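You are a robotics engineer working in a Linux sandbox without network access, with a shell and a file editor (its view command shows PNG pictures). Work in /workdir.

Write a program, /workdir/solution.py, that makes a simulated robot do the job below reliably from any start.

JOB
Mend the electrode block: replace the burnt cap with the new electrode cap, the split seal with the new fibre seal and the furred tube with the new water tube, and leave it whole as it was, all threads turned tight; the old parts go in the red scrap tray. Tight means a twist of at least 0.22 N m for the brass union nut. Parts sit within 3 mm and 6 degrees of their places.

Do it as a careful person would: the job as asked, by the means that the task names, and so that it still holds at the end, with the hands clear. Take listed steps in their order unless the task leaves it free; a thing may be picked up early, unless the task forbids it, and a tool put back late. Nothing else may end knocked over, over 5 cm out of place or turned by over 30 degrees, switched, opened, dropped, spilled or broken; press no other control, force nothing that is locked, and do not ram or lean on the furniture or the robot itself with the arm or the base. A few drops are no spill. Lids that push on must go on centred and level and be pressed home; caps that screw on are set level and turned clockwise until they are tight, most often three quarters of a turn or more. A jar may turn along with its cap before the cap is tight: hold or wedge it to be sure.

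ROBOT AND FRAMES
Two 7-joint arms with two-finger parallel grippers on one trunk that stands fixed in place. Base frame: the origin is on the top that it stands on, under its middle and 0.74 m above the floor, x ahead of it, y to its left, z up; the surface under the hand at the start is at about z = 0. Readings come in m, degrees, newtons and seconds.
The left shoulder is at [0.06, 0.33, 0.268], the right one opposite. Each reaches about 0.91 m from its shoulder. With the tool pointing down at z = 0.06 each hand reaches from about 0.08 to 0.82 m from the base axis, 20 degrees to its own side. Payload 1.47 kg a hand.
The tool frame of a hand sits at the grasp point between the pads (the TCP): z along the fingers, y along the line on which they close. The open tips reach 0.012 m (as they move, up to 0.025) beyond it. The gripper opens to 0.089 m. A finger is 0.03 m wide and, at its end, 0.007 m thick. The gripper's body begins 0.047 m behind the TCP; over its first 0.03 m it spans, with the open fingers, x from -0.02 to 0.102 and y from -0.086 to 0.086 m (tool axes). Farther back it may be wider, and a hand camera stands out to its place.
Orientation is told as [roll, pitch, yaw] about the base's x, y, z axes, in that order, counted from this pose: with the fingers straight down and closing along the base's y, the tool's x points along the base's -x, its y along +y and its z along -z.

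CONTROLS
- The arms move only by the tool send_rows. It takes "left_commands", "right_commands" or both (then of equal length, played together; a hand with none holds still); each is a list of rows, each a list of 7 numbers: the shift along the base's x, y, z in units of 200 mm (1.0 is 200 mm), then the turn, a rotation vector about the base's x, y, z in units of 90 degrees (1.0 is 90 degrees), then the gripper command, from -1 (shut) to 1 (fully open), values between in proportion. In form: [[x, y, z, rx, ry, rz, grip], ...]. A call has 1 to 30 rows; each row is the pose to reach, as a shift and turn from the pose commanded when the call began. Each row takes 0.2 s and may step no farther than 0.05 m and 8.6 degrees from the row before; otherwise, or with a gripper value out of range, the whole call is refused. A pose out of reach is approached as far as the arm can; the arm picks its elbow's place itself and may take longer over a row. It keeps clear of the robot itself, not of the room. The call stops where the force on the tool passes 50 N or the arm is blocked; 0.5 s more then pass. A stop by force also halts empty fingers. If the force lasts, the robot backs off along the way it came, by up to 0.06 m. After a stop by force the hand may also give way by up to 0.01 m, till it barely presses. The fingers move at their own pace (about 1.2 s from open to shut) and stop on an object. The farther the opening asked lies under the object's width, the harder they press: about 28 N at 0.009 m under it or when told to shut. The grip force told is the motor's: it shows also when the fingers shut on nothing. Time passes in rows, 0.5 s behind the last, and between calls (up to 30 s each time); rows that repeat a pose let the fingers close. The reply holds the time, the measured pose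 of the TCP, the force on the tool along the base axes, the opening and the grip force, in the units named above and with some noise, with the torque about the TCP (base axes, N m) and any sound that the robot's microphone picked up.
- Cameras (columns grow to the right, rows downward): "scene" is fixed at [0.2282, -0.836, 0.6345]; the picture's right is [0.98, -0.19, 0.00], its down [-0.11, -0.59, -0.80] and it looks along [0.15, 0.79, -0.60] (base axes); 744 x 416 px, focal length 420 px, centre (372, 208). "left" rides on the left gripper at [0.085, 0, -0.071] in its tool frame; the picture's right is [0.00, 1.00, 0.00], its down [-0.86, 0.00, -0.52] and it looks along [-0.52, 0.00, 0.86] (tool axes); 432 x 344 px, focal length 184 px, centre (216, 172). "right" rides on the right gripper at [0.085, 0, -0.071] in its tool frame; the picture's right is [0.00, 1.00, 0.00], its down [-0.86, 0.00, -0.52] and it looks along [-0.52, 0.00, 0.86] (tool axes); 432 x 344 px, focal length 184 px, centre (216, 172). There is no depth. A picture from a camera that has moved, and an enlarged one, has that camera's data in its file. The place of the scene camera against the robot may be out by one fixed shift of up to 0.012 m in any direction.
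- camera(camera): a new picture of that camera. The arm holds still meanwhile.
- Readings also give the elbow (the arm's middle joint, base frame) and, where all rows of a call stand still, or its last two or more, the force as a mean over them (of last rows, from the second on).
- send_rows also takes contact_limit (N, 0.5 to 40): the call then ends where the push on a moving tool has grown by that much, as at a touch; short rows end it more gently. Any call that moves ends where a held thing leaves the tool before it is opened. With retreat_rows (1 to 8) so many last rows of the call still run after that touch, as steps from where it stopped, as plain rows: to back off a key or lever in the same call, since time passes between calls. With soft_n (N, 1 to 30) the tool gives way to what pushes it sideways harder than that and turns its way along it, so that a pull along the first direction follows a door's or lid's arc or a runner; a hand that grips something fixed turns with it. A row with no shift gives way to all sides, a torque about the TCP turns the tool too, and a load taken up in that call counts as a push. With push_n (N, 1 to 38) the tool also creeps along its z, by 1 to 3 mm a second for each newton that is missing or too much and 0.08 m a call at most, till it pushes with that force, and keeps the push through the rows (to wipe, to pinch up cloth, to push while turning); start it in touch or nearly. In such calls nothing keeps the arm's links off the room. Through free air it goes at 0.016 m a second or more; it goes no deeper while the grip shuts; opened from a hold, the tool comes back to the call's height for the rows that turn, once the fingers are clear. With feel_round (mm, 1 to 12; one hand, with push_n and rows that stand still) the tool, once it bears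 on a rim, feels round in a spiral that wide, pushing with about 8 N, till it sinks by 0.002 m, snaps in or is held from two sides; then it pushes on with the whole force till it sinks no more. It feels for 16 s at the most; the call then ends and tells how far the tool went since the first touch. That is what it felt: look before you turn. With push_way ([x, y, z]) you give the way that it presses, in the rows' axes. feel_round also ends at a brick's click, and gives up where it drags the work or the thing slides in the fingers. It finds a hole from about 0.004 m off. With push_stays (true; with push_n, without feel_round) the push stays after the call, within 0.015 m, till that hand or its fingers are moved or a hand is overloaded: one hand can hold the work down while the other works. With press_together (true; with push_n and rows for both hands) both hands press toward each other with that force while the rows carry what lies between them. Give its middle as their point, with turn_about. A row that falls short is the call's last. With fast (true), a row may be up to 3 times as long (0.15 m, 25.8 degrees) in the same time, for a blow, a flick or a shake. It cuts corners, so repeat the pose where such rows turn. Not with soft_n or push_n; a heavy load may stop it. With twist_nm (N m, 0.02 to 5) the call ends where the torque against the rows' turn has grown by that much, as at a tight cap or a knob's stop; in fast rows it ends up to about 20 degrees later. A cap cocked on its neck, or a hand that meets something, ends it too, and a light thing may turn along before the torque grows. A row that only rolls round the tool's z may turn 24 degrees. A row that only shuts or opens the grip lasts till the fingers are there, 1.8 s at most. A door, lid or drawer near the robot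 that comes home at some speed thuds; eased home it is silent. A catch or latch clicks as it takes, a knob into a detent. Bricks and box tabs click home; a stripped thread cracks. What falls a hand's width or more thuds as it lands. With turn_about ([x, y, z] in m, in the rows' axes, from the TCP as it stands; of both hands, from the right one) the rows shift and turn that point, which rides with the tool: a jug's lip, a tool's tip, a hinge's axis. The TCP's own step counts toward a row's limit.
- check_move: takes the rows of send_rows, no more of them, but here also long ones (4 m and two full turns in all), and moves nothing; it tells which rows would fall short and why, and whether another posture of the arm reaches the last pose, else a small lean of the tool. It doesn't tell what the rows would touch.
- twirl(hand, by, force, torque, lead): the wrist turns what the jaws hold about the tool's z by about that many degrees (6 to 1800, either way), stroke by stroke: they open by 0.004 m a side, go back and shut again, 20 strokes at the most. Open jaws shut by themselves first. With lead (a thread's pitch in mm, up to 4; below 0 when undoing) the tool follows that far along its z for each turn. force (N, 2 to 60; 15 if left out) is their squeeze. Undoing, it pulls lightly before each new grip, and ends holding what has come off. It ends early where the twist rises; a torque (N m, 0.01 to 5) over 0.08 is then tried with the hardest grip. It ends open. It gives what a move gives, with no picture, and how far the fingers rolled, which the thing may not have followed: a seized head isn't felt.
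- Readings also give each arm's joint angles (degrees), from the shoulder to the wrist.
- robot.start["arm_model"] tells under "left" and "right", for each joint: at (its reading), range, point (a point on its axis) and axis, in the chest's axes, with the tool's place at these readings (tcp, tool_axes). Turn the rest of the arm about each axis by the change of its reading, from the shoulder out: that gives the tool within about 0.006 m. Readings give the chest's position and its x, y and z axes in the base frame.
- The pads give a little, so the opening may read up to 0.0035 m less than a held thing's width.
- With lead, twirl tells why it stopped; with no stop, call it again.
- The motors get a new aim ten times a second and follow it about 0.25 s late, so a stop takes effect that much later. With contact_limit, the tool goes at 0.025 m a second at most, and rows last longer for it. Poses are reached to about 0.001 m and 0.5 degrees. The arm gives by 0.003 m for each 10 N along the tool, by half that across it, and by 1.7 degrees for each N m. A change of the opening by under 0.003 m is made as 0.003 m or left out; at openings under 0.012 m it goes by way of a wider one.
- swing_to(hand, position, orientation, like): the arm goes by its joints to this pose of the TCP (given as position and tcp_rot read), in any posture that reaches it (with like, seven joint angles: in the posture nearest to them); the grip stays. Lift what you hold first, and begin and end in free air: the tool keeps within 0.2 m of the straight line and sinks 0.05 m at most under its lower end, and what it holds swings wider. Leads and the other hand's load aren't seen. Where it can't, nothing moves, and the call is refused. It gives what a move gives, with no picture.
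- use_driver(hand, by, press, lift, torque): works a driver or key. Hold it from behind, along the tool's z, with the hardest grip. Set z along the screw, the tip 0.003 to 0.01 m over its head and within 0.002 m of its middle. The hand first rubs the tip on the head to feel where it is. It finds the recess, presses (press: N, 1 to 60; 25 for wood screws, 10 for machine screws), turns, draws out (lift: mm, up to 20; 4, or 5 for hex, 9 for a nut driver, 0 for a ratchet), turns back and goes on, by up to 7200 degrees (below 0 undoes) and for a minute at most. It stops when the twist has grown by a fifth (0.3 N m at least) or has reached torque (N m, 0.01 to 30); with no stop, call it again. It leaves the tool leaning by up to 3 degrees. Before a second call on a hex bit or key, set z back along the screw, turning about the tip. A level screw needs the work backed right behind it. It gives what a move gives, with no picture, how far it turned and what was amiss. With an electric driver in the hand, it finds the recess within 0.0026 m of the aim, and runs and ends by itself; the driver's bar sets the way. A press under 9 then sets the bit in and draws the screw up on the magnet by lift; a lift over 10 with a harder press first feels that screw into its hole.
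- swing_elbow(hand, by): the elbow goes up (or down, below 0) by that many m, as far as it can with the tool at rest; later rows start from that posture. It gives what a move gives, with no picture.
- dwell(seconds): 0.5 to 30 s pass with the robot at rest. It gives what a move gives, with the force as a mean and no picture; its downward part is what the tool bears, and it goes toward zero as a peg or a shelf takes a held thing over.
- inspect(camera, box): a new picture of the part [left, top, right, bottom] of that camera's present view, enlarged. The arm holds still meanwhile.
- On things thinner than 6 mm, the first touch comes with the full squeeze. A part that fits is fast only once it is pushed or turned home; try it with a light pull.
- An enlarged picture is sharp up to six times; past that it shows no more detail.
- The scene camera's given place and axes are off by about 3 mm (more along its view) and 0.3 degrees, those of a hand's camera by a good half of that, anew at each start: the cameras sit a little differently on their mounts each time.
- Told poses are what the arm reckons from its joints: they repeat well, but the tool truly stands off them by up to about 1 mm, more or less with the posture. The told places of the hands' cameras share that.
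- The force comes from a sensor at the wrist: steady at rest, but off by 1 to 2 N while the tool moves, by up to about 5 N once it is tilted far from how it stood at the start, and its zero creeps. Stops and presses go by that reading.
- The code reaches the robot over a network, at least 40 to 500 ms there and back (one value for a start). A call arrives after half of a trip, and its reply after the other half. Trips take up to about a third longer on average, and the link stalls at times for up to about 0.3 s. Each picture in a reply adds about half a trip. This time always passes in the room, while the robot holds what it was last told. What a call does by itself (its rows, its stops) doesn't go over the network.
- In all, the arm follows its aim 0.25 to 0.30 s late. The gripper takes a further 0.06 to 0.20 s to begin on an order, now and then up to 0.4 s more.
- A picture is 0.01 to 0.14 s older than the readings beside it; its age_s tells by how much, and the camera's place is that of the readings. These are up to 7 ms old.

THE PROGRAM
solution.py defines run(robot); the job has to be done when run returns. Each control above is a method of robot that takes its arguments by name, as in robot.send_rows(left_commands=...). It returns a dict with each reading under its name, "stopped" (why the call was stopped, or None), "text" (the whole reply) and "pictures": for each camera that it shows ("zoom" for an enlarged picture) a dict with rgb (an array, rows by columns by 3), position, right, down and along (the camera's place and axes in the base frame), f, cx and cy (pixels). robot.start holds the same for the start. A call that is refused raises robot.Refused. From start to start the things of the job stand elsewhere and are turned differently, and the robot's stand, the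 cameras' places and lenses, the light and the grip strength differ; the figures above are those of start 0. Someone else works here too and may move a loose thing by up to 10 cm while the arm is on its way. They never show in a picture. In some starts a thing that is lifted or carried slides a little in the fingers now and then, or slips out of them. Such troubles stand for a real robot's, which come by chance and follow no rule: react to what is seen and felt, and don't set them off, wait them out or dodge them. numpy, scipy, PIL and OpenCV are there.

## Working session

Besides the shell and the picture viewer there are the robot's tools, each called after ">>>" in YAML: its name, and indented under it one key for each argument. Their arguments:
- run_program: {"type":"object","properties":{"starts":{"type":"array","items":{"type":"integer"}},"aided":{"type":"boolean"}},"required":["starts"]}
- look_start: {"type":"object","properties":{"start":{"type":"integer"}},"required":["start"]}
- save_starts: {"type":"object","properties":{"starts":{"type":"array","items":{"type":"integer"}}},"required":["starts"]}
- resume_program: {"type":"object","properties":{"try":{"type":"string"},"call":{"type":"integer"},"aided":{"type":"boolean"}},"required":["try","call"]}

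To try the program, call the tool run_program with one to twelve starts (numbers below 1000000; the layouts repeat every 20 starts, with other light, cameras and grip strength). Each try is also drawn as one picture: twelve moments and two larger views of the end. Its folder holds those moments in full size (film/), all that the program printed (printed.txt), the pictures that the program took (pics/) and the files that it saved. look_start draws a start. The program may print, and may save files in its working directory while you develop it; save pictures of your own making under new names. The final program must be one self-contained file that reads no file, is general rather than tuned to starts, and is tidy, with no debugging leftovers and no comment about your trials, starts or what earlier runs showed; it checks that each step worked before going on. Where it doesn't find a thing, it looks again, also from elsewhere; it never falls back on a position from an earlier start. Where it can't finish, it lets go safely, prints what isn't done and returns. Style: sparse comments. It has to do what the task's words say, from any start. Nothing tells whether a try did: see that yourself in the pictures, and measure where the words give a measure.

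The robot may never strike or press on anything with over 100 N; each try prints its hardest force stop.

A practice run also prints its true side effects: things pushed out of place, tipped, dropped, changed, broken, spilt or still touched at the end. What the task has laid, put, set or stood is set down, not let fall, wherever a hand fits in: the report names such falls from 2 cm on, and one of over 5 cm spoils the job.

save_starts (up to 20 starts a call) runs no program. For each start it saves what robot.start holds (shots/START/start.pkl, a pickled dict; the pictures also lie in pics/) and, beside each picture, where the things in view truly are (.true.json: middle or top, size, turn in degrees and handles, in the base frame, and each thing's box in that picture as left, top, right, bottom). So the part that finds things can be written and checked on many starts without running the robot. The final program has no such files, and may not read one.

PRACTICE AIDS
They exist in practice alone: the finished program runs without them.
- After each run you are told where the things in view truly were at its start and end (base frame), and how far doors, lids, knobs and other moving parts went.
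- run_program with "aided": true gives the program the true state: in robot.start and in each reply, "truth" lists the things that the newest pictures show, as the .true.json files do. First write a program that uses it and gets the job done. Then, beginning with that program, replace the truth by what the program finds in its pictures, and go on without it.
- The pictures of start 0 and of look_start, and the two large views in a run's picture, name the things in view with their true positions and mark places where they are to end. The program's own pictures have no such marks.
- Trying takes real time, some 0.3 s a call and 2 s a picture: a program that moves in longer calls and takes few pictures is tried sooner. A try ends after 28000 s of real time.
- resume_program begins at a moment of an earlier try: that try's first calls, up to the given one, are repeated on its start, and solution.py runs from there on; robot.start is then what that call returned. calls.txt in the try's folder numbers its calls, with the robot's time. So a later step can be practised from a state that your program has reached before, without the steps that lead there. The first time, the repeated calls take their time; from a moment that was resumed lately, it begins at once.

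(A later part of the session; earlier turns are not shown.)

```bash
cd /workdir && cat build.sh && wc -l src/* && cat src/p1_arm.py
```

```text
#!/bin/sh
# build.sh [dev]: joins the parts into solution.py
cd /workdir
if [ "$1" = dev ]; then cat src/p1_arm.py src/p2_fit.py src/p2_shapes.py src/p3_find.py src/p4_job.py $2 src/dev_hook.py > solution.py
else cat src/p1_arm.py src/p2_fit.py src/p2_shapes.py src/p3_find.py src/p4_job.py | grep -v '# dev$' > solution.py; fi
python -m pyflakes solution.py 2>/dev/null || python -m py_compile solution.py
  148 src/aided_job.py
   91 src/dev_base.py
   33 src/dev_hook.py
    9 src/dev_resume.py
  240 src/p1_arm.py
  198 src/p2_fit.py
   21 src/p2_shapes.py
  137 src/p3_find.py
  406 src/p4_job.py
 1283 total
"""Mends the electrode block: a new cap on socket 1, a new seal in 2 and a new tube in 3."""
from collections import namedtuple
from itertools import chain, combinations

import cv2
import numpy as np
from scipy import ndimage
from scipy.spatial.transform import Rotation

UP = np.array([0.0, 0.0, 1.0])
DOWN = np.diag([-1.0, 1.0, -1.0])
FULL_OPENING = 0.0888
NEAR, FAR = 0.19, 0.69

Blob = namedtuple("Blob", "middle length width heading")
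Fit = namedtuple("Fit", "origin axis quality view")


class Trouble(Exception):
    """A step did not work."""


class Slipped(Trouble):
    """The held part has left the fingers."""


def unit(v):
    return v / np.linalg.norm(v, axis=-1, keepdims=True)


def wrap(degrees):
    return (degrees + 180) % 360 - 180


def heading(degrees):
    return np.array([np.cos(np.radians(degrees)), np.sin(np.radians(degrees)), 0.0])


def bearing(v):
    return np.degrees(np.arctan2(v[1], v[0]))


def at_height(p, z):
    return np.array([p[0], p[1], z])


def apart(a, b):
    return np.hypot(a[0] - b[0], a[1] - b[1])


def turned(vector):
    return Rotation.from_rotvec(vector).as_matrix()


def attitude(yaw, pitch=0.0, roll=0.0):
    return Rotation.from_euler("xyz", [roll, pitch, yaw], degrees=True).as_matrix() @ DOWN


def angles(R):
    """Yaw, pitch and roll of a tool attitude."""
    return Rotation.from_matrix(R @ DOWN.T).as_euler("xyz", degrees=True)[::-1]


def tip_reach(opening):
    """How far the fingertips stand beyond the TCP."""
    return np.interp(opening, [0, 0.008, 0.02, 0.03, 0.038, 0.046, 0.06, 0.075, FULL_OPENING],
                     [0.0244, 0.0252, 0.0254, 0.0252, 0.0244, 0.0235, 0.021, 0.0174, 0.0127])


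class Arm:
    def __init__(self, robot, side):
        self.robot, self.side = robot, side
        self.sign = 1 if side == "left" else -1
        self.model = {k: np.array(v, float) for k, v in robot.start["arm_model"][side].items()}
        self.chest = np.array(robot.start["chest position"])
        self.shoulder = self.model["point"][0] + self.chest
        self.opening = FULL_OPENING
        self.held, self.grasp = None, None
        self.mount = np.zeros(6)
        self.read(robot.start)
        self.first_view = View(robot.start["pictures"][side], self)

    def read(self, reply):
        def value(name):
            return np.array(reply[f"{self.side}_{name}"], float)
        self.p, self.R = value("position"), attitude(*value("tcp_rot")[::-1])
        self.force, self.torque = value("wrist_force"), value("wrist_torque")
        self.width, self.squeeze = float(value("gripper_width")), float(value("grip_force"))
        self.joints = value("joint angles")
        self.stop, self.text = reply["stopped"] or "", reply["text"]

    def azimuth(self, p):
        return bearing(p - self.shoulder)

    def radius(self, p):
        return apart(p, self.shoulder)

    def wrist(self, p, yaw):
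        """The last joint's angle for this yaw, with the elbow up; its range ends at 175 degrees."""
        return wrap(180 + self.sign * (yaw - self.azimuth(p)))

    def yaw(self, p, wrist):
        return self.azimuth(p) + self.sign * (wrist - 180)

    def forward(self, joints):
        R, shift, axes, points = np.eye(3), np.zeros(3), [], []
        for axis, point, angle in zip(self.model["axis"], self.model["point"], np.radians(joints - self.model["at"])):
            axes.append(R @ axis)
            points.append(R @ point + shift)
            step = turned(unit(axis) * angle)
            shift, R = shift + R @ (point - step @ point), R @ step
        p = R @ self.model["tcp"] + shift
        jacobian = np.vstack([np.cross(axes, p - np.array(points)).T, np.transpose(axes)])
        return p + self.chest, R @ self.model["tool_axes"].T, jacobian

    def posture(self, p, R):
        """Joint angles with the elbow up, or None where these do not reach the pose."""
        joints = np.array([-self.sign * self.azimuth(p), 0, 0, 120, 0, 60, self.wrist(p, angles(R)[0])])
        free = [0, 1, 3, 4, 5, 6]
        for _ in range(60):
            here, axes, J = self.forward(joints)
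            error = np.r_[p - here, Rotation.from_matrix(R @ axes.T).as_rotvec()]
            if np.linalg.norm(error) < 2e-4:
                joints[6] = wrap(joints[6])
                low, high = self.model["range"].T
                return joints if np.all((joints > low + 1) & (joints < high - 1)) else None
            J = J[:, free]
            joints[free] += np.clip(np.degrees(J.T @ np.linalg.solve(J @ J.T + 1e-4 * np.eye(6), error)), -15, 15)
        return None

    def swing(self, p, R):
        like = self.posture(p, R)
        options = {} if like is None else {"like": like.tolist()}
        self.read(self.robot.swing_to(hand=self.side, position=list(map(float, p)),
                                      orientation=angles(R)[::-1].tolist(), **options))

    def send(self, steps, **options):
        """Plays (shift in m, turn in degrees) steps, each counted from the present pose."""
        grip = float(np.clip(2 * self.opening / FULL_OPENING - 1, -1, 1))
        rows = [[*map(float, np.divide(shift, 0.2)), *map(float, np.divide(turn, 90)), grip] for shift, turn in steps]
        self.read(self.robot.send_rows(**{f"{self.side}_commands": rows}, **options))
        if self.held and ("left the tool" in self.stop or self.width < self.held.width - 0.006):
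            raise Slipped(f"the {self.held.name} slipped out of the fingers")
        return bool(self.stop)

    def follow(self, poses, **options):
        """Runs through the poses and tells whether something stopped the arm."""
        for first in range(0, len(poses), 30):
            steps = [(p - self.p, Rotation.from_matrix(R @ self.R.T).as_rotvec(degrees=True))
                     for p, R in poses[first:first + 30]]
            if self.send(steps, **options):
                return True
        return False

    def line(self, start, end, step):
        (p0, R0), (p1, R1) = start, end
        turn = Rotation.from_matrix(R1 @ R0.T).as_rotvec()
        count = int(max(1, np.ceil(np.linalg.norm(p1 - p0) / step), np.ceil(np.degrees(np.linalg.norm(turn)) / 8)))
        return [(p0 + (p1 - p0) * t, turned(turn * t) @ R0) for t in np.arange(1, count + 1) / count]

    def move(self, p, R=None, step=0.03, **options):
        return self.follow(self.line((self.p, self.R), (p, self.R if R is None else R), step), **options)

    def arc(self, start, end):
        """Poses round the shoulder that keep the last joint within its range."""
        def polar(p, R):
            yaw, pitch, roll = angles(R)
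            return np.array([self.azimuth(p), self.radius(p), p[2], self.wrist(p, yaw), pitch, roll])

        def pose(v):
            p = at_height(self.shoulder + v[1] * heading(v[0]), v[2])
            return p, attitude(self.yaw(p, v[3]), v[4], v[5])
        a, b = polar(*start), polar(*end)
        d = b - a
        length = np.linalg.norm([np.radians(d[0]) * max(a[1], b[1]), d[1], d[2]])
        turn = np.linalg.norm([d[0] + self.sign * d[3], d[4], d[5]])
        count = int(max(1, np.ceil(length / 0.04), np.ceil(turn / 8)))
        return [pose(a + d * t) for t in np.arange(1, count + 1) / count]

    def lean(self, p):
        """The tilt that lets the tool reach a point close to its own base or far from it."""
        degrees = np.interp(self.radius(p), [0.09, NEAR, FAR, 0.82], [26, 0, 0, -30])
        return turned(heading(self.azimuth(p) + 90) * np.radians(degrees))

    def aloft(self, p):
        """The point over p from which the hand and its load pass above everything."""
        hang = (self.R @ self.grasp[0])[2] if self.held else 0.0
        radius = np.clip(self.radius(p), NEAR + 0.01, FAR + 0.01)
        return at_height(self.shoulder + radius * heading(self.azimuth(p)), max(p[2], 0.152 + max(-hang, 0.026)))

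    def travel(self, p, R):
        here, rise, over = (self.p, self.R), (self.aloft(self.p), self.R), (self.aloft(p), R)
        if apart(p, self.p) < 0.02 and Rotation.from_matrix(R @ self.R.T).magnitude() < 0.3:
            poses = self.line(here, (p, R), 0.025)
        else:
            poses = self.line(here, rise, 0.025) + self.arc(rise, over) + self.line(over, (p, R), 0.03)
        if self.follow(poses) or np.linalg.norm(self.p - p) > 0.006:
            raise Trouble(f"the {self.side} arm did not get to {np.round(p, 3)}")

    def settle(self, target, R, point=(0, 0, 0)):
        """Brings a point of the tool exactly to the target."""
        for _ in range(4):
            error = target - (self.p + self.R @ point)
            askew = np.degrees(Rotation.from_matrix(R @ self.R.T).magnitude()) > 0.5
            if np.hypot(*error[:2]) < 0.00025 and abs(error[2]) < 0.0004 and not askew:
                return
            aim = R if askew else self.R
            self.move(target - aim @ point, aim)

    def feel(self, shift, limit=3.0, step=0.002):
        """Moves until something is touched and tells whether it was."""
        return self.move(self.p + shift, step=step, contact_limit=limit)

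    def roll(self, degrees, rise=0.0, step=22.0, **options):
        """Turns the tool about its own axis, counter-clockwise seen from above."""
        count = int(np.ceil(abs(degrees) / step))
        back = -self.R[:, 2]
        return self.send([(back * rise * t, back * degrees * t) for t in np.arange(1, count + 1) / count], **options)

    def roll_to(self, wrist):
        degrees = self.sign * (wrist - self.wrist(self.p, angles(self.R)[0]))
        if abs(degrees) > 1:
            self.roll(degrees)

    def jaws(self, opening):
        self.opening = opening
        self.send([(np.zeros(3), np.zeros(3))])

    def look(self, point=None, radius=0.03):
        """A wide picture, or an enlarged one of what lies within the radius of a point."""
        if point is None:
            return View(self.robot.camera(camera=self.side)["pictures"][self.side], self, self.first_view.white)
        view = self.first_view
        p, R, _ = view.hand
        point = p + R @ self.R.T @ (point - self.p)
        size = np.array(view.rgb.shape[1::-1])
        half = size * np.clip(view.f * radius / ((point - view.eye) @ view.axes[2]) / size[1], 1 / 12, 1 / 2)
        middle = np.clip(view.project(point), half, size - half)
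        box = np.round(np.r_[middle - half, middle + half]).astype(int).tolist()
        return View(self.robot.inspect(camera=self.side, box=box)["pictures"]["zoom"], self, view.white)
```

```bash
cd /workdir && cat src/p2_fit.py src/p2_shapes.py
```

```text
class Shape:
    """A turned part, or a stack of them, given by counter-clockwise outlines of (radius, height) corners in mm.

    A corner with a third entry draws no edge of its own. Screens only hide what is behind them.
    """
    CELL = 0.0001

    def __init__(self, outlines, screens=()):
        self.rings = np.array([c for o in outlines for c in o if len(c) == 2 and c[0] > 0]) / 1000
        solids = [np.array([c[:2] for c in o], float) for o in (*outlines, *screens)]
        walls = []
        for outline in solids[:len(outlines)]:
            for a, b in zip(outline, outline[1:]):
                count = round(np.linalg.norm(b - a) / 0.8) or 1
                if b[1] > a[1]:
                    walls += [[*(a + (b - a) * (k + 0.5) / count) / 1000, *unit(b - a)[::-1] * [1, -1]] for k in range(count)]
        self.walls = np.reshape(walls, (-1, 4))
        corners = np.vstack(solids) / 1000
        self.low, self.high, self.radius = corners[:, 1].min(), corners[:, 1].max(), corners[:, 0].max()
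        solid = np.zeros((int((self.high - self.low) / self.CELL) + 9, int(self.radius / self.CELL) + 5), np.uint8)
        for s in solids:
            cv2.fillPoly(solid, [np.round((s / 1000 - [0, self.low]) / self.CELL + [0, 4]).astype(np.int32)], 1)
        self.solid = cv2.erode(solid, np.ones((5, 5), np.uint8)).astype(bool)

    def inside(self, local):
        column = np.hypot(local[..., 0], local[..., 1]) / self.CELL
        row = (local[..., 2] - self.low) / self.CELL + 4
        return self.solid[np.clip(np.round(row).astype(int), 0, len(self.solid) - 1),
                          np.clip(np.round(column).astype(int), 0, self.solid.shape[1] - 1)]

    def contour(self, origin, axis, eye):
        """The edge points that can be seen from the eye, each with the normal of its plane of sight."""
        across = eye - origin - (eye - origin) @ axis * axis + 1e-9 * np.cross(axis, [0.6, 0.8, 0.0])
        frame = np.array([unit(across), np.cross(axis, unit(across)), axis])
        eye = frame @ (eye - origin)
        points, normals = [], []
        for r, h in self.rings:
            a = np.linspace(0, 2 * np.pi, max(24, int(2 * np.pi * r / 0.0008)), endpoint=False)
            ring = np.c_[r * np.cos(a), r * np.sin(a), np.full_like(a, h)]
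            points.append(ring)
            normals.append(unit(np.cross(np.c_[-np.sin(a), np.cos(a), 0 * a], eye - ring)))
        r, h, outward, upward = self.walls.T
        cosine = (r - upward / outward * (eye[2] - h)) / eye[0]
        r, h, outward, upward, cosine = (v[np.abs(cosine) < 1] for v in (r, h, outward, upward, cosine))
        for side in (-1, 1):
            out = np.c_[cosine, side * np.sqrt(1 - cosine ** 2), 0 * r]
            points.append(out * r[:, None] + np.outer(h, UP))
            normals.append(out * outward[:, None] + np.outer(upward, UP))
        points, normals = np.vstack(points), np.vstack(normals)
        ray = points[:, None] + unit(eye - points)[:, None] * np.geomspace(0.0003, 0.09, 70)[:, None]
        seen = ~self.inside(ray).any(axis=1)
        return origin + points[seen] @ frame, normals[seen] @ frame


class View:
    """A picture with its camera; that of a hand also knows where the fingers are."""

    def __init__(self, picture, arm=None, white=None):
        self.rgb = picture["rgb"]
        self.eye = np.array(picture["position"], float)
        self.axes = Rotation.from_matrix(np.array([picture[k] for k in ("right", "down", "along")])).as_matrix()
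        self.f, self.centre = picture["f"], np.array([picture["cx"], picture["cy"]]) - 0.5
        self.hand = arm and (arm.p, arm.R, arm.width)
        if arm:
            self.eye = self.eye + arm.R @ arm.mount[:3]
            self.axes = self.axes @ turned(arm.R @ arm.mount[3:]).T
        self.smooth = cv2.GaussianBlur(self.rgb.astype(np.float32), (0, 0), 0.7)
        self.white = self.table_colour() if white is None else white
        self.hsv = cv2.cvtColor(self.smooth / self.white, cv2.COLOR_RGB2HSV)
        self.tones = self.smooth @ np.array([[0.33, 1.0, 0.45], [0.33, -1.0, 0.45], [0.33, 0.0, -0.9]], np.float32)

    def table_colour(self):
        upper = self.smooth[:len(self.smooth) * 3 // 5].reshape(-1, 3)
        grey = (np.ptp(upper, axis=1) < 0.3 * upper.max(axis=1)) & (upper.max(axis=1) > 50)
        return np.median(upper[grey], axis=0)

    def project(self, points):
        local = (points - self.eye) @ self.axes.T
        return self.centre + self.f * local[..., :2] / np.maximum(local[..., 2:], 1e-4)

    def ground(self, pixels, z):
        """Where the rays through these pixels meet the level plane at z."""
        rays = ((pixels - self.centre) / self.f) @ self.axes[:2] + self.axes[2]
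        return self.eye + rays * ((z - self.eye[2]) / np.minimum(rays[..., 2:], -1e-3))

    def shows(self, points, margin=3):
        pixels = self.project(points)
        shown = np.all((pixels > margin) & (pixels < np.array(self.rgb.shape[1::-1]) - 1 - margin), axis=-1)
        if self.hand:
            p, R, width = self.hand
            local, eye = (points - p) @ R, (self.eye - p) @ R
            for x in (0.015, 0.008, 0.0, -0.015):
                share = (x - eye[0]) / np.minimum(local[..., 0] - eye[0], -1e-6)
                y, z = (eye[k] + share * (local[..., k] - eye[k]) for k in (1, 2))
                back = tip_reach(width) - z
                shown &= ~((share < 0.985) & (back > 0) & (np.abs(y) > width / 2 + 0.0002)
                           & (np.abs(y) < width / 2 + 0.009 + 0.75 * back))
            shown &= (local[..., 2] - eye[2]) > 0.3 * (eye[0] - local[..., 0])
        return shown

    def sample(self, image, pixels):
        pixels = pixels.astype(np.float32)
        return cv2.remap(image, pixels[..., 0], pixels[..., 1], cv2.INTER_LINEAR, borderMode=cv2.BORDER_REPLICATE)

    def colours(self, points):
        columns, rows = np.clip(np.round(self.project(points)).astype(int), 0, np.array(self.rgb.shape[1::-1]) - 1).T
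        return self.hsv[rows, columns]

    def blobs(self, mask, z):
        """The patches of a mask that lie wholly in the picture, laid onto the level plane at z."""
        found = []
        for outline in cv2.findContours(mask.astype(np.uint8), cv2.RETR_EXTERNAL, cv2.CHAIN_APPROX_NONE)[0]:
            outline = outline[:, 0]
            if outline.min() < 1 or np.any(outline.max(axis=0) > np.array(mask.shape[::-1]) - 2):
                continue
            ground = self.ground(outline, z)
            middle, (a, b), angle = cv2.minAreaRect(ground[:, :2].astype(np.float32))
            pixel = (ground[0] - self.eye) @ self.axes[2] / self.f
            if apart(middle, self.eye) < 1.6 * (self.eye[2] - z):
                found.append(Blob(at_height(middle, z), max(a, b) + pixel, min(a, b) + pixel, angle + 90 * (a < b)))
        return found

    def edges(self, points, normals, offsets):
        """How strong an edge lies at each offset along each point's normal, from 0 to 1."""
        along = unit(np.cross(normals, points - self.eye))
        lines = points[:, None] + normals[:, None] * offsets[:, None]
        pixel = np.linalg.norm(points.mean(axis=0) - self.eye) / self.f
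        profile = np.mean([self.sample(self.tones, self.project(lines + along[:, None] * s * pixel))
                           for s in (-2.4, -1.2, 0, 1.2, 2.4)], axis=0)
        pitch = (offsets[1] - offsets[0]) / pixel
        slope = ndimage.gaussian_filter1d(profile, max(0.8 / pitch, 0.6), axis=1, order=1, mode="nearest") / pitch
        light = ndimage.uniform_filter1d(profile[..., 0], 31, axis=1, mode="nearest")
        return np.linalg.norm(slope, axis=2) / (light + 14)


def freedoms(shifts=(), turns=(), pivot=(0, 0, 0)):
    """Ways in which a thing may be off, each as large as is likely: rows of a shift and a turn about the origin."""
    return np.array([np.r_[s, 0, 0, 0] for s in shifts] + [np.r_[np.cross(pivot, t), t] for t in turns])


class Sighting:
    """A shape as it is expected in a view; what lies under the floor is hidden."""
    STEP = 0.00008

    def __init__(self, shape, view, origin, axis, ways, floor=-1.0):
        self.shape, self.view, self.origin, self.axis, self.ways, self.floor = shape, view, origin, axis, ways, floor

    def pose(self, amounts):
        shift, turn = np.split(amounts @ self.ways, 2)
        return self.origin + shift + np.cross(turn, self.origin), turned(turn) @ self.axis

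    def measure(self, amounts, reach):
        """Edge strengths across the expected contour, and how the contour moves with the amounts."""
        points, normals = self.shape.contour(*self.pose(amounts), self.view.eye)
        shown = self.view.shows(points) & (points[:, 2] > self.floor)
        points, normals = points[shown], normals[shown]
        if len(points) < 20:
            raise Trouble("a part is out of view")
        offsets = np.arange(-reach, reach + 1e-6, self.STEP)
        return self.view.edges(points, normals, offsets), offsets, np.c_[normals, np.cross(points, normals)] @ self.ways.T


def search(sighting, span, count):
    """The amounts, within the span and for the first so many ways, at which most edges are met."""
    amounts = np.zeros(len(sighting.ways))
    strength, offsets, moves = sighting.measure(amounts, span * np.sqrt(count) + 0.001)
    sizes = np.abs(moves[:, :count]).max(axis=0)
    strength = strength / (strength + 0.05)
    steps = np.arange(-span, span + 1e-6, max(0.0003, span / (40 if count < 3 else 12)))
    strength = ndimage.gaussian_filter1d(ndimage.maximum_filter1d(strength, 3, axis=1), 2, axis=1)
    grid = np.stack(np.meshgrid(*[steps] * count), axis=-1).reshape(-1, count) / sizes
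    index = np.round((grid @ moves[:, :count].T - offsets[0]) / Sighting.STEP).astype(int)
    scores = strength[np.arange(len(moves)), np.clip(index, 0, len(offsets) - 1)].mean(axis=1)
    amounts[:count] = grid[np.argmax(scores)]
    return amounts


def refine(sightings, amounts, blurs=(0.0005, 0.0003, 0.00018, 0.00012)):
    """Pulls the contours onto the nearest edges; also gives the share of the contour that lies on edges."""
    for blur in blurs:
        strength, offsets, moves = zip(*(s.measure(amounts, 0.0016) for s in sightings))
        strength, offsets, moves = np.vstack(strength), offsets[0], np.vstack(moves)
        before, here, after = strength[:, :-2], strength[:, 1:-1], strength[:, 2:]
        peaks = (here > before) & (here >= after)
        places = offsets[1:-1] + Sighting.STEP * peaks * (before - after) / np.minimum(2 * (before + after - 2 * here), -1e-9)
        worth = peaks * here ** 2 / (here ** 2 + 0.035 ** 2)
        change = np.zeros_like(amounts)
        for _ in range(12):
            weights = worth * np.exp(-0.5 * ((places - (moves @ change)[:, None]) / blur) ** 2)
            weights /= weights.sum(axis=1, keepdims=True) + 0.3
            trust = weights.sum(axis=1)
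            noise = (4 * blur) ** 2
            change = np.linalg.solve((moves.T * trust) @ moves / noise + np.eye(len(amounts)),
                                     moves.T @ (weights * places).sum(axis=1) / noise - amounts)
        amounts = amounts + change
    return amounts, float(np.mean(trust > 0.4))


def raised(outline, height):
    return [(c[0], c[1] + height, *c[2:]) for c in outline]


CAP_OUTLINE = [(7, 0), (9.2, 0, 0), (10, 0.8), (10, 9), (10, 14, 0), (8.7, 18, 0), (6.2, 20.8, 0), (3.5, 22, 0), (0, 22), (0, 9), (7, 9, 0)]
SHANK_OUTLINE = [(6, 0), (8.6, 0, 0), (9.4, 0.8), (9.4, 18, 0), (13.2, 18, 0), (14, 18.8), (14, 21.2), (13.2, 22),
                 (10, 22), (10, 57.2), (9.2, 58, 0), (0, 58), (0, 40), (6, 40, 0)]
NUT_OUTLINE = [(16, 0), (18.9, 0), (18.9, 22), (12, 22), (11, 21), (11, 17), (16, 17, 0)]
SEAL_OUTLINE = [(11.2, 0), (14.2, 0), (15, 0.8), (15, 3.2), (14.2, 4), (11.2, 4), (10.3, 3.1), (10.3, 0.9)]
TUBE_OUTLINE = [(2.5, 0), (4, 0), (4, 52), (2.5, 52)]

SEAT = {"tube": 0.030, "shank": 0.048, "nut": 0.054, "seal": 0.062, "cap": 0.106}

CAP = Shape([CAP_OUTLINE])
SHANK = Shape([SHANK_OUTLINE, raised(CAP_OUTLINE, 58)])
NUT, SEAL, TUBE = Shape([NUT_OUTLINE]), Shape([SEAL_OUTLINE]), Shape([TUBE_OUTLINE])
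HOLE = Shape([[(11, 0, 0), (10.25, 0), (10.25, -1, 0)]], screens=[[(10.25, 0), (10.25, -1), (14, -1), (14, 0)]])
ELECTRODE = Shape([raised(NUT_OUTLINE, 54), raised(SHANK_OUTLINE, 48), raised(CAP_OUTLINE, 106)],
                  screens=[[(0, 46), (15, 46), (15, 66), (0, 66)]])
```

```bash
cd /workdir && cat src/p3_find.py src/dev_hook.py
```

```text
class Colour(namedtuple("Colour", "hue spread saturation value")):
    """A range of colours, with the table taken as white."""

    def __call__(self, hsv):
        hue, saturation, value = np.moveaxis(hsv, -1, 0)
        return ((np.abs(wrap(hue - self.hue)) <= self.spread) & (self.saturation[0] <= saturation)
                & (saturation <= self.saturation[1]) & (self.value[0] <= value) & (value <= self.value[1]))


COPPER = Colour(20, 8, (0.36, 1), (0.45, 9))
BRASS = Colour(39, 8, (0.55, 1), (0.35, 9))
RED = Colour(0, 9, (0.5, 1), (0.4, 9))
BLUE = Colour(220, 15, (0.3, 1), (0.25, 9))
BURNT = Colour(15, 25, (0.12, 0.6), (0.05, 0.6))

SOCKET_PITCH, HOLE_PITCH = 0.07, 0.06
BOARD_TOP, TRAY_RIM, TRAY_FLOOR = 0.019, 0.036, 0.004
TRAY_SIZE = 0.162, 0.122


def rows_of_four(points, pitch, slack):
    """Evenly spaced rows among the points, each from left to right."""
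    for a, b in combinations(sorted(points, key=lambda p: -p[1]), 2):
        if abs(apart(a, b) - 3 * pitch) < 1.5 * slack:
            row = np.array([min(points, key=lambda p: apart(p, a + (b - a) * t)) for t in np.arange(4) / 3])
            even = row.mean(axis=0) + np.outer(np.arange(4) - 1.5, unit(b - a)) * pitch
            if np.abs(row - even).max() < slack:
                yield even


def find_sockets(view):
    nuts = [b.middle for b in view.blobs(BRASS(view.hsv), 0.069) if 0.026 < b.length < 0.07 and b.width > 0.012]
    for row in rows_of_four(nuts, SOCKET_PITCH, 0.01):
        if np.sum(COPPER(view.colours(row + UP * 0.03))) >= 3:
            yield row * [1, 1, 0]


def shade(view):
    """The brightness of each pixel against that of its surroundings."""
    grey = view.tones[..., 0]
    return grey / (cv2.medianBlur(grey.astype(np.uint8), 31) + 1.0)


def find_board(view):
    """The parts board's row of big holes, and its small holes with the least empty one first."""
    shades = shade(view)
    holes = [b.middle for b in view.blobs((shades < 0.66) & (view.hsv[..., 1] < 0.35), BOARD_TOP)
             if 0.015 < b.width and b.length < 0.028]
    darkest = ndimage.minimum_filter(shades, 3)
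    for row in rows_of_four(holes, HOLE_PITCH, 0.004):
        inward = np.cross(UP, row[1] - row[0])
        sides = [(view.sample(darkest, view.project(small)[None])[0], small) for small in (row + inward, row - inward)]
        dark, small = min(sides, key=lambda side: np.sort(side[0])[1])
        if np.sort(dark)[1] < 0.8 and view.shows(small).all():
            yield row, small[np.argsort(-dark)]


def find_tray(view):
    red = cv2.morphologyEx(RED(view.hsv).astype(np.uint8), cv2.MORPH_CLOSE, np.ones((3, 3)))
    for blob in view.blobs(red, TRAY_RIM - 0.004):
        if -0.012 < blob.length - TRAY_SIZE[0] < 0.035 and -0.012 < blob.width - TRAY_SIZE[1] < 0.035:
            yield blob


class Part:
    """Its grip is how far over its underside the fingertips end; its origin is the middle of that underside."""

    def __init__(self, name, shape, colour, width, grip, squeeze=0.0, origin=None):
        self.name, self.shape, self.colour = name, shape, colour
        self.width, self.grip, self.squeeze = width, grip, squeeze
        self.origin, self.axis = origin, UP


class Bench:
    """What stands on the table, as rounded boxes: middle, heading, half length, half width, rounding and top."""

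    def __init__(self, sockets, holes, small_holes, tray):
        self.sockets, self.holes, self.small_holes, self.tray = sockets, holes, small_holes, tray
        self.inward = unit(small_holes.mean(axis=0) - holes.mean(axis=0))
        self.standing = []

    def fixtures(self):
        block, row = self.sockets.mean(axis=0), bearing(self.sockets[0] - self.sockets[3])
        solids = [(block - 0.008 * heading(row - 90), row, 0.163, 0.054, 0, 0.012), (block, row, 0.137, 0.03, 0, 0.046),
                  (block + 0.04 * heading(row - 90), row, 0.08, 0.022, 0, 0.04),
                  (self.holes.mean(axis=0) + 0.09 * self.inward, bearing(self.inward), 0.125, 0.12, 0, BOARD_TOP),
                  (np.zeros(3), 0, 0, 0, 0.03, 1.0), (np.zeros(3), 0, 0, 0, 0.06, 0.05)]
        solids += [(socket, 0, 0, 0, *size) for socket in self.sockets for size in ((0.019, 0.076), (0.01, 0.128))]
        for k in range(4):
            along = self.tray.heading + 90 * k
            solids.append((self.tray.middle + heading(along) * TRAY_SIZE[k % 2] / 2, along + 90,
                           TRAY_SIZE[1 - k % 2] / 2, 0, 0.003, TRAY_RIM))
        return solids + [(part.origin, 0, 0, 0, part.shape.radius, part.origin[2] + part.shape.high)
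                         for part in self.standing if part.origin is not None]

    def distances(self, points):
        """From each point to each solid."""
        found = []
        for middle, along, length, width, rounding, top in self.fixtures():
            local = np.abs((points - middle) @ np.transpose([heading(along), heading(along + 90)]))
            aside = np.linalg.norm(np.maximum(local - [length, width], 0), axis=-1) - rounding
            found.append(np.hypot(np.maximum(aside, 0), np.maximum(points[..., 2] - top, 0)))
        return np.stack(found, axis=-1)

    def crowding(self, p, R, opening):
        """How close the hand comes to things, the table and the signs that lean at the back."""
        tip, side = tip_reach(opening), opening / 2
        balls = [(x, y * s, z, r) for s in (-1, 1) for x, y, z, r in (
            (-0.01, side + 0.004, tip - 0.005, 0.005), (0.01, side + 0.004, tip - 0.005, 0.005),
            (0, side + 0.008, tip - 0.028, 0.012), (0, side + 0.016, -0.025, 0.018), (0, side + 0.02, -0.06, 0.024),
            (0, 0.02, -0.095, 0.04), (0.08, 0.006, -0.071, 0.025), (0, 0, -0.16, 0.05), (0, 0, -0.25, 0.055))]
        balls = np.array(balls)
        middles = p + balls[:, :3] @ R.T
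        back = max(self.sockets[:, 0].max() + 0.11, p[0] + 0.035) + 0.4 * middles[:, 2] - middles[:, 0]
        room = np.c_[self.distances(middles), back, middles[:, 2]] - balls[:, 3:]
        return np.sum(np.maximum(0.02 - room, 0) ** 2) / 0.02 ** 2

    def free_spot(self, arm, near):
        """A bare place on the table in front of the block."""
        x, y = np.meshgrid(np.arange(0.15, self.sockets[:, 0].min() - 0.08, 0.01), np.arange(-0.5, 0.5, 0.01))
        spots = np.c_[x.ravel(), y.ravel(), 0 * x.ravel()]
        room = np.minimum(self.distances(spots).min(axis=1), np.hypot(*(spots - self.tray.middle)[:, :2].T) - 0.06)
        reach = np.hypot(*(spots - arm.shoulder)[:, :2].T)
        cost = np.hypot(*(spots - near)[:, :2].T) + 20 * np.maximum(0.055 - room, 0) + 9 * (np.abs(reach - 0.45) > 0.19)
        return spots[np.argmin(cost)]

    def patches(self, view, part, z):
        """Where something of the part's colour and size lies in the open, the nearest to the robot first."""
        found = []
        for blob in view.blobs(part.colour(view.hsv), z + part.shape.high / 2):
            sight = blob.middle + np.outer(np.linspace(0.025, 0.3, 40), unit(view.eye - blob.middle))
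            if (0.75 < blob.width / part.width < 1.45 and blob.length < 1.6 * part.width + part.shape.high
                    and blob.middle[0] < self.sockets[:, 0].max() + 0.24 and self.distances(sight).min() > 0.002):
                found.append(at_height(blob.middle, z))
        return sorted(found, key=lambda p: p[0])


import pickle, sys
np.set_printoptions(precision=2, suppress=True, linewidth=200)
DEV = dict(n=0, truth=None, clock=0, calls=0)
_look, _read = Arm.look, Arm.read
def look(self, point=None, radius=0.03):
    v = _look(self, point, radius)
    name = sys._getframe(1).f_code.co_name
    if name.startswith('<'): name = sys._getframe(2).f_code.co_name
    r = DEV['reply']; pic = r['pictures']['zoom' if point is not None else self.side]
    pickle.dump(dict(pic, name=name, side=self.side, p=self.p, R=self.R, width=self.width, truth=r.get('truth'), P=point, joints=self.joints,
                     mount=self.mount, white=v.white, held=self.held and self.held.name, call=DEV['calls']), open(f"{DEV['n']:03d}_{name}.pkl", 'wb'))
    DEV['n'] += 1; DEV['truth'] = r.get('truth')
    return v
Arm.look = look
def log(*a): print(f"[{DEV['clock']:.0f}s c{DEV['calls']} p{DEV['n'] - 1}]", *a)
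class Spy:
    def __init__(self, robot): self.r, self.start, self.Refused = robot, robot.start, robot.Refused
    def __getattr__(self, name):
        def call(**k):
            DEV['calls'] += 1
            r = DEV['reply'] = getattr(self.r, name)(**k)
            DEV['clock'] = r.get('clock', DEV['clock'])
            extra = [l[:200] for l in r['text'].split('\n') if l.startswith('heard') or 'short' in l or 'left the tool' in l or 'blocked' in l]
            if extra: log(name, extra)
            return r
        return call
_run = run
def run(robot):
    if 'arm_model' not in robot.start: robot.start['arm_model'] = pickle.load(open('/workdir/shots/0/start.pkl', 'rb'))['arm_model']
    DEV['start'] = robot.start
    _run(Spy(robot))
```

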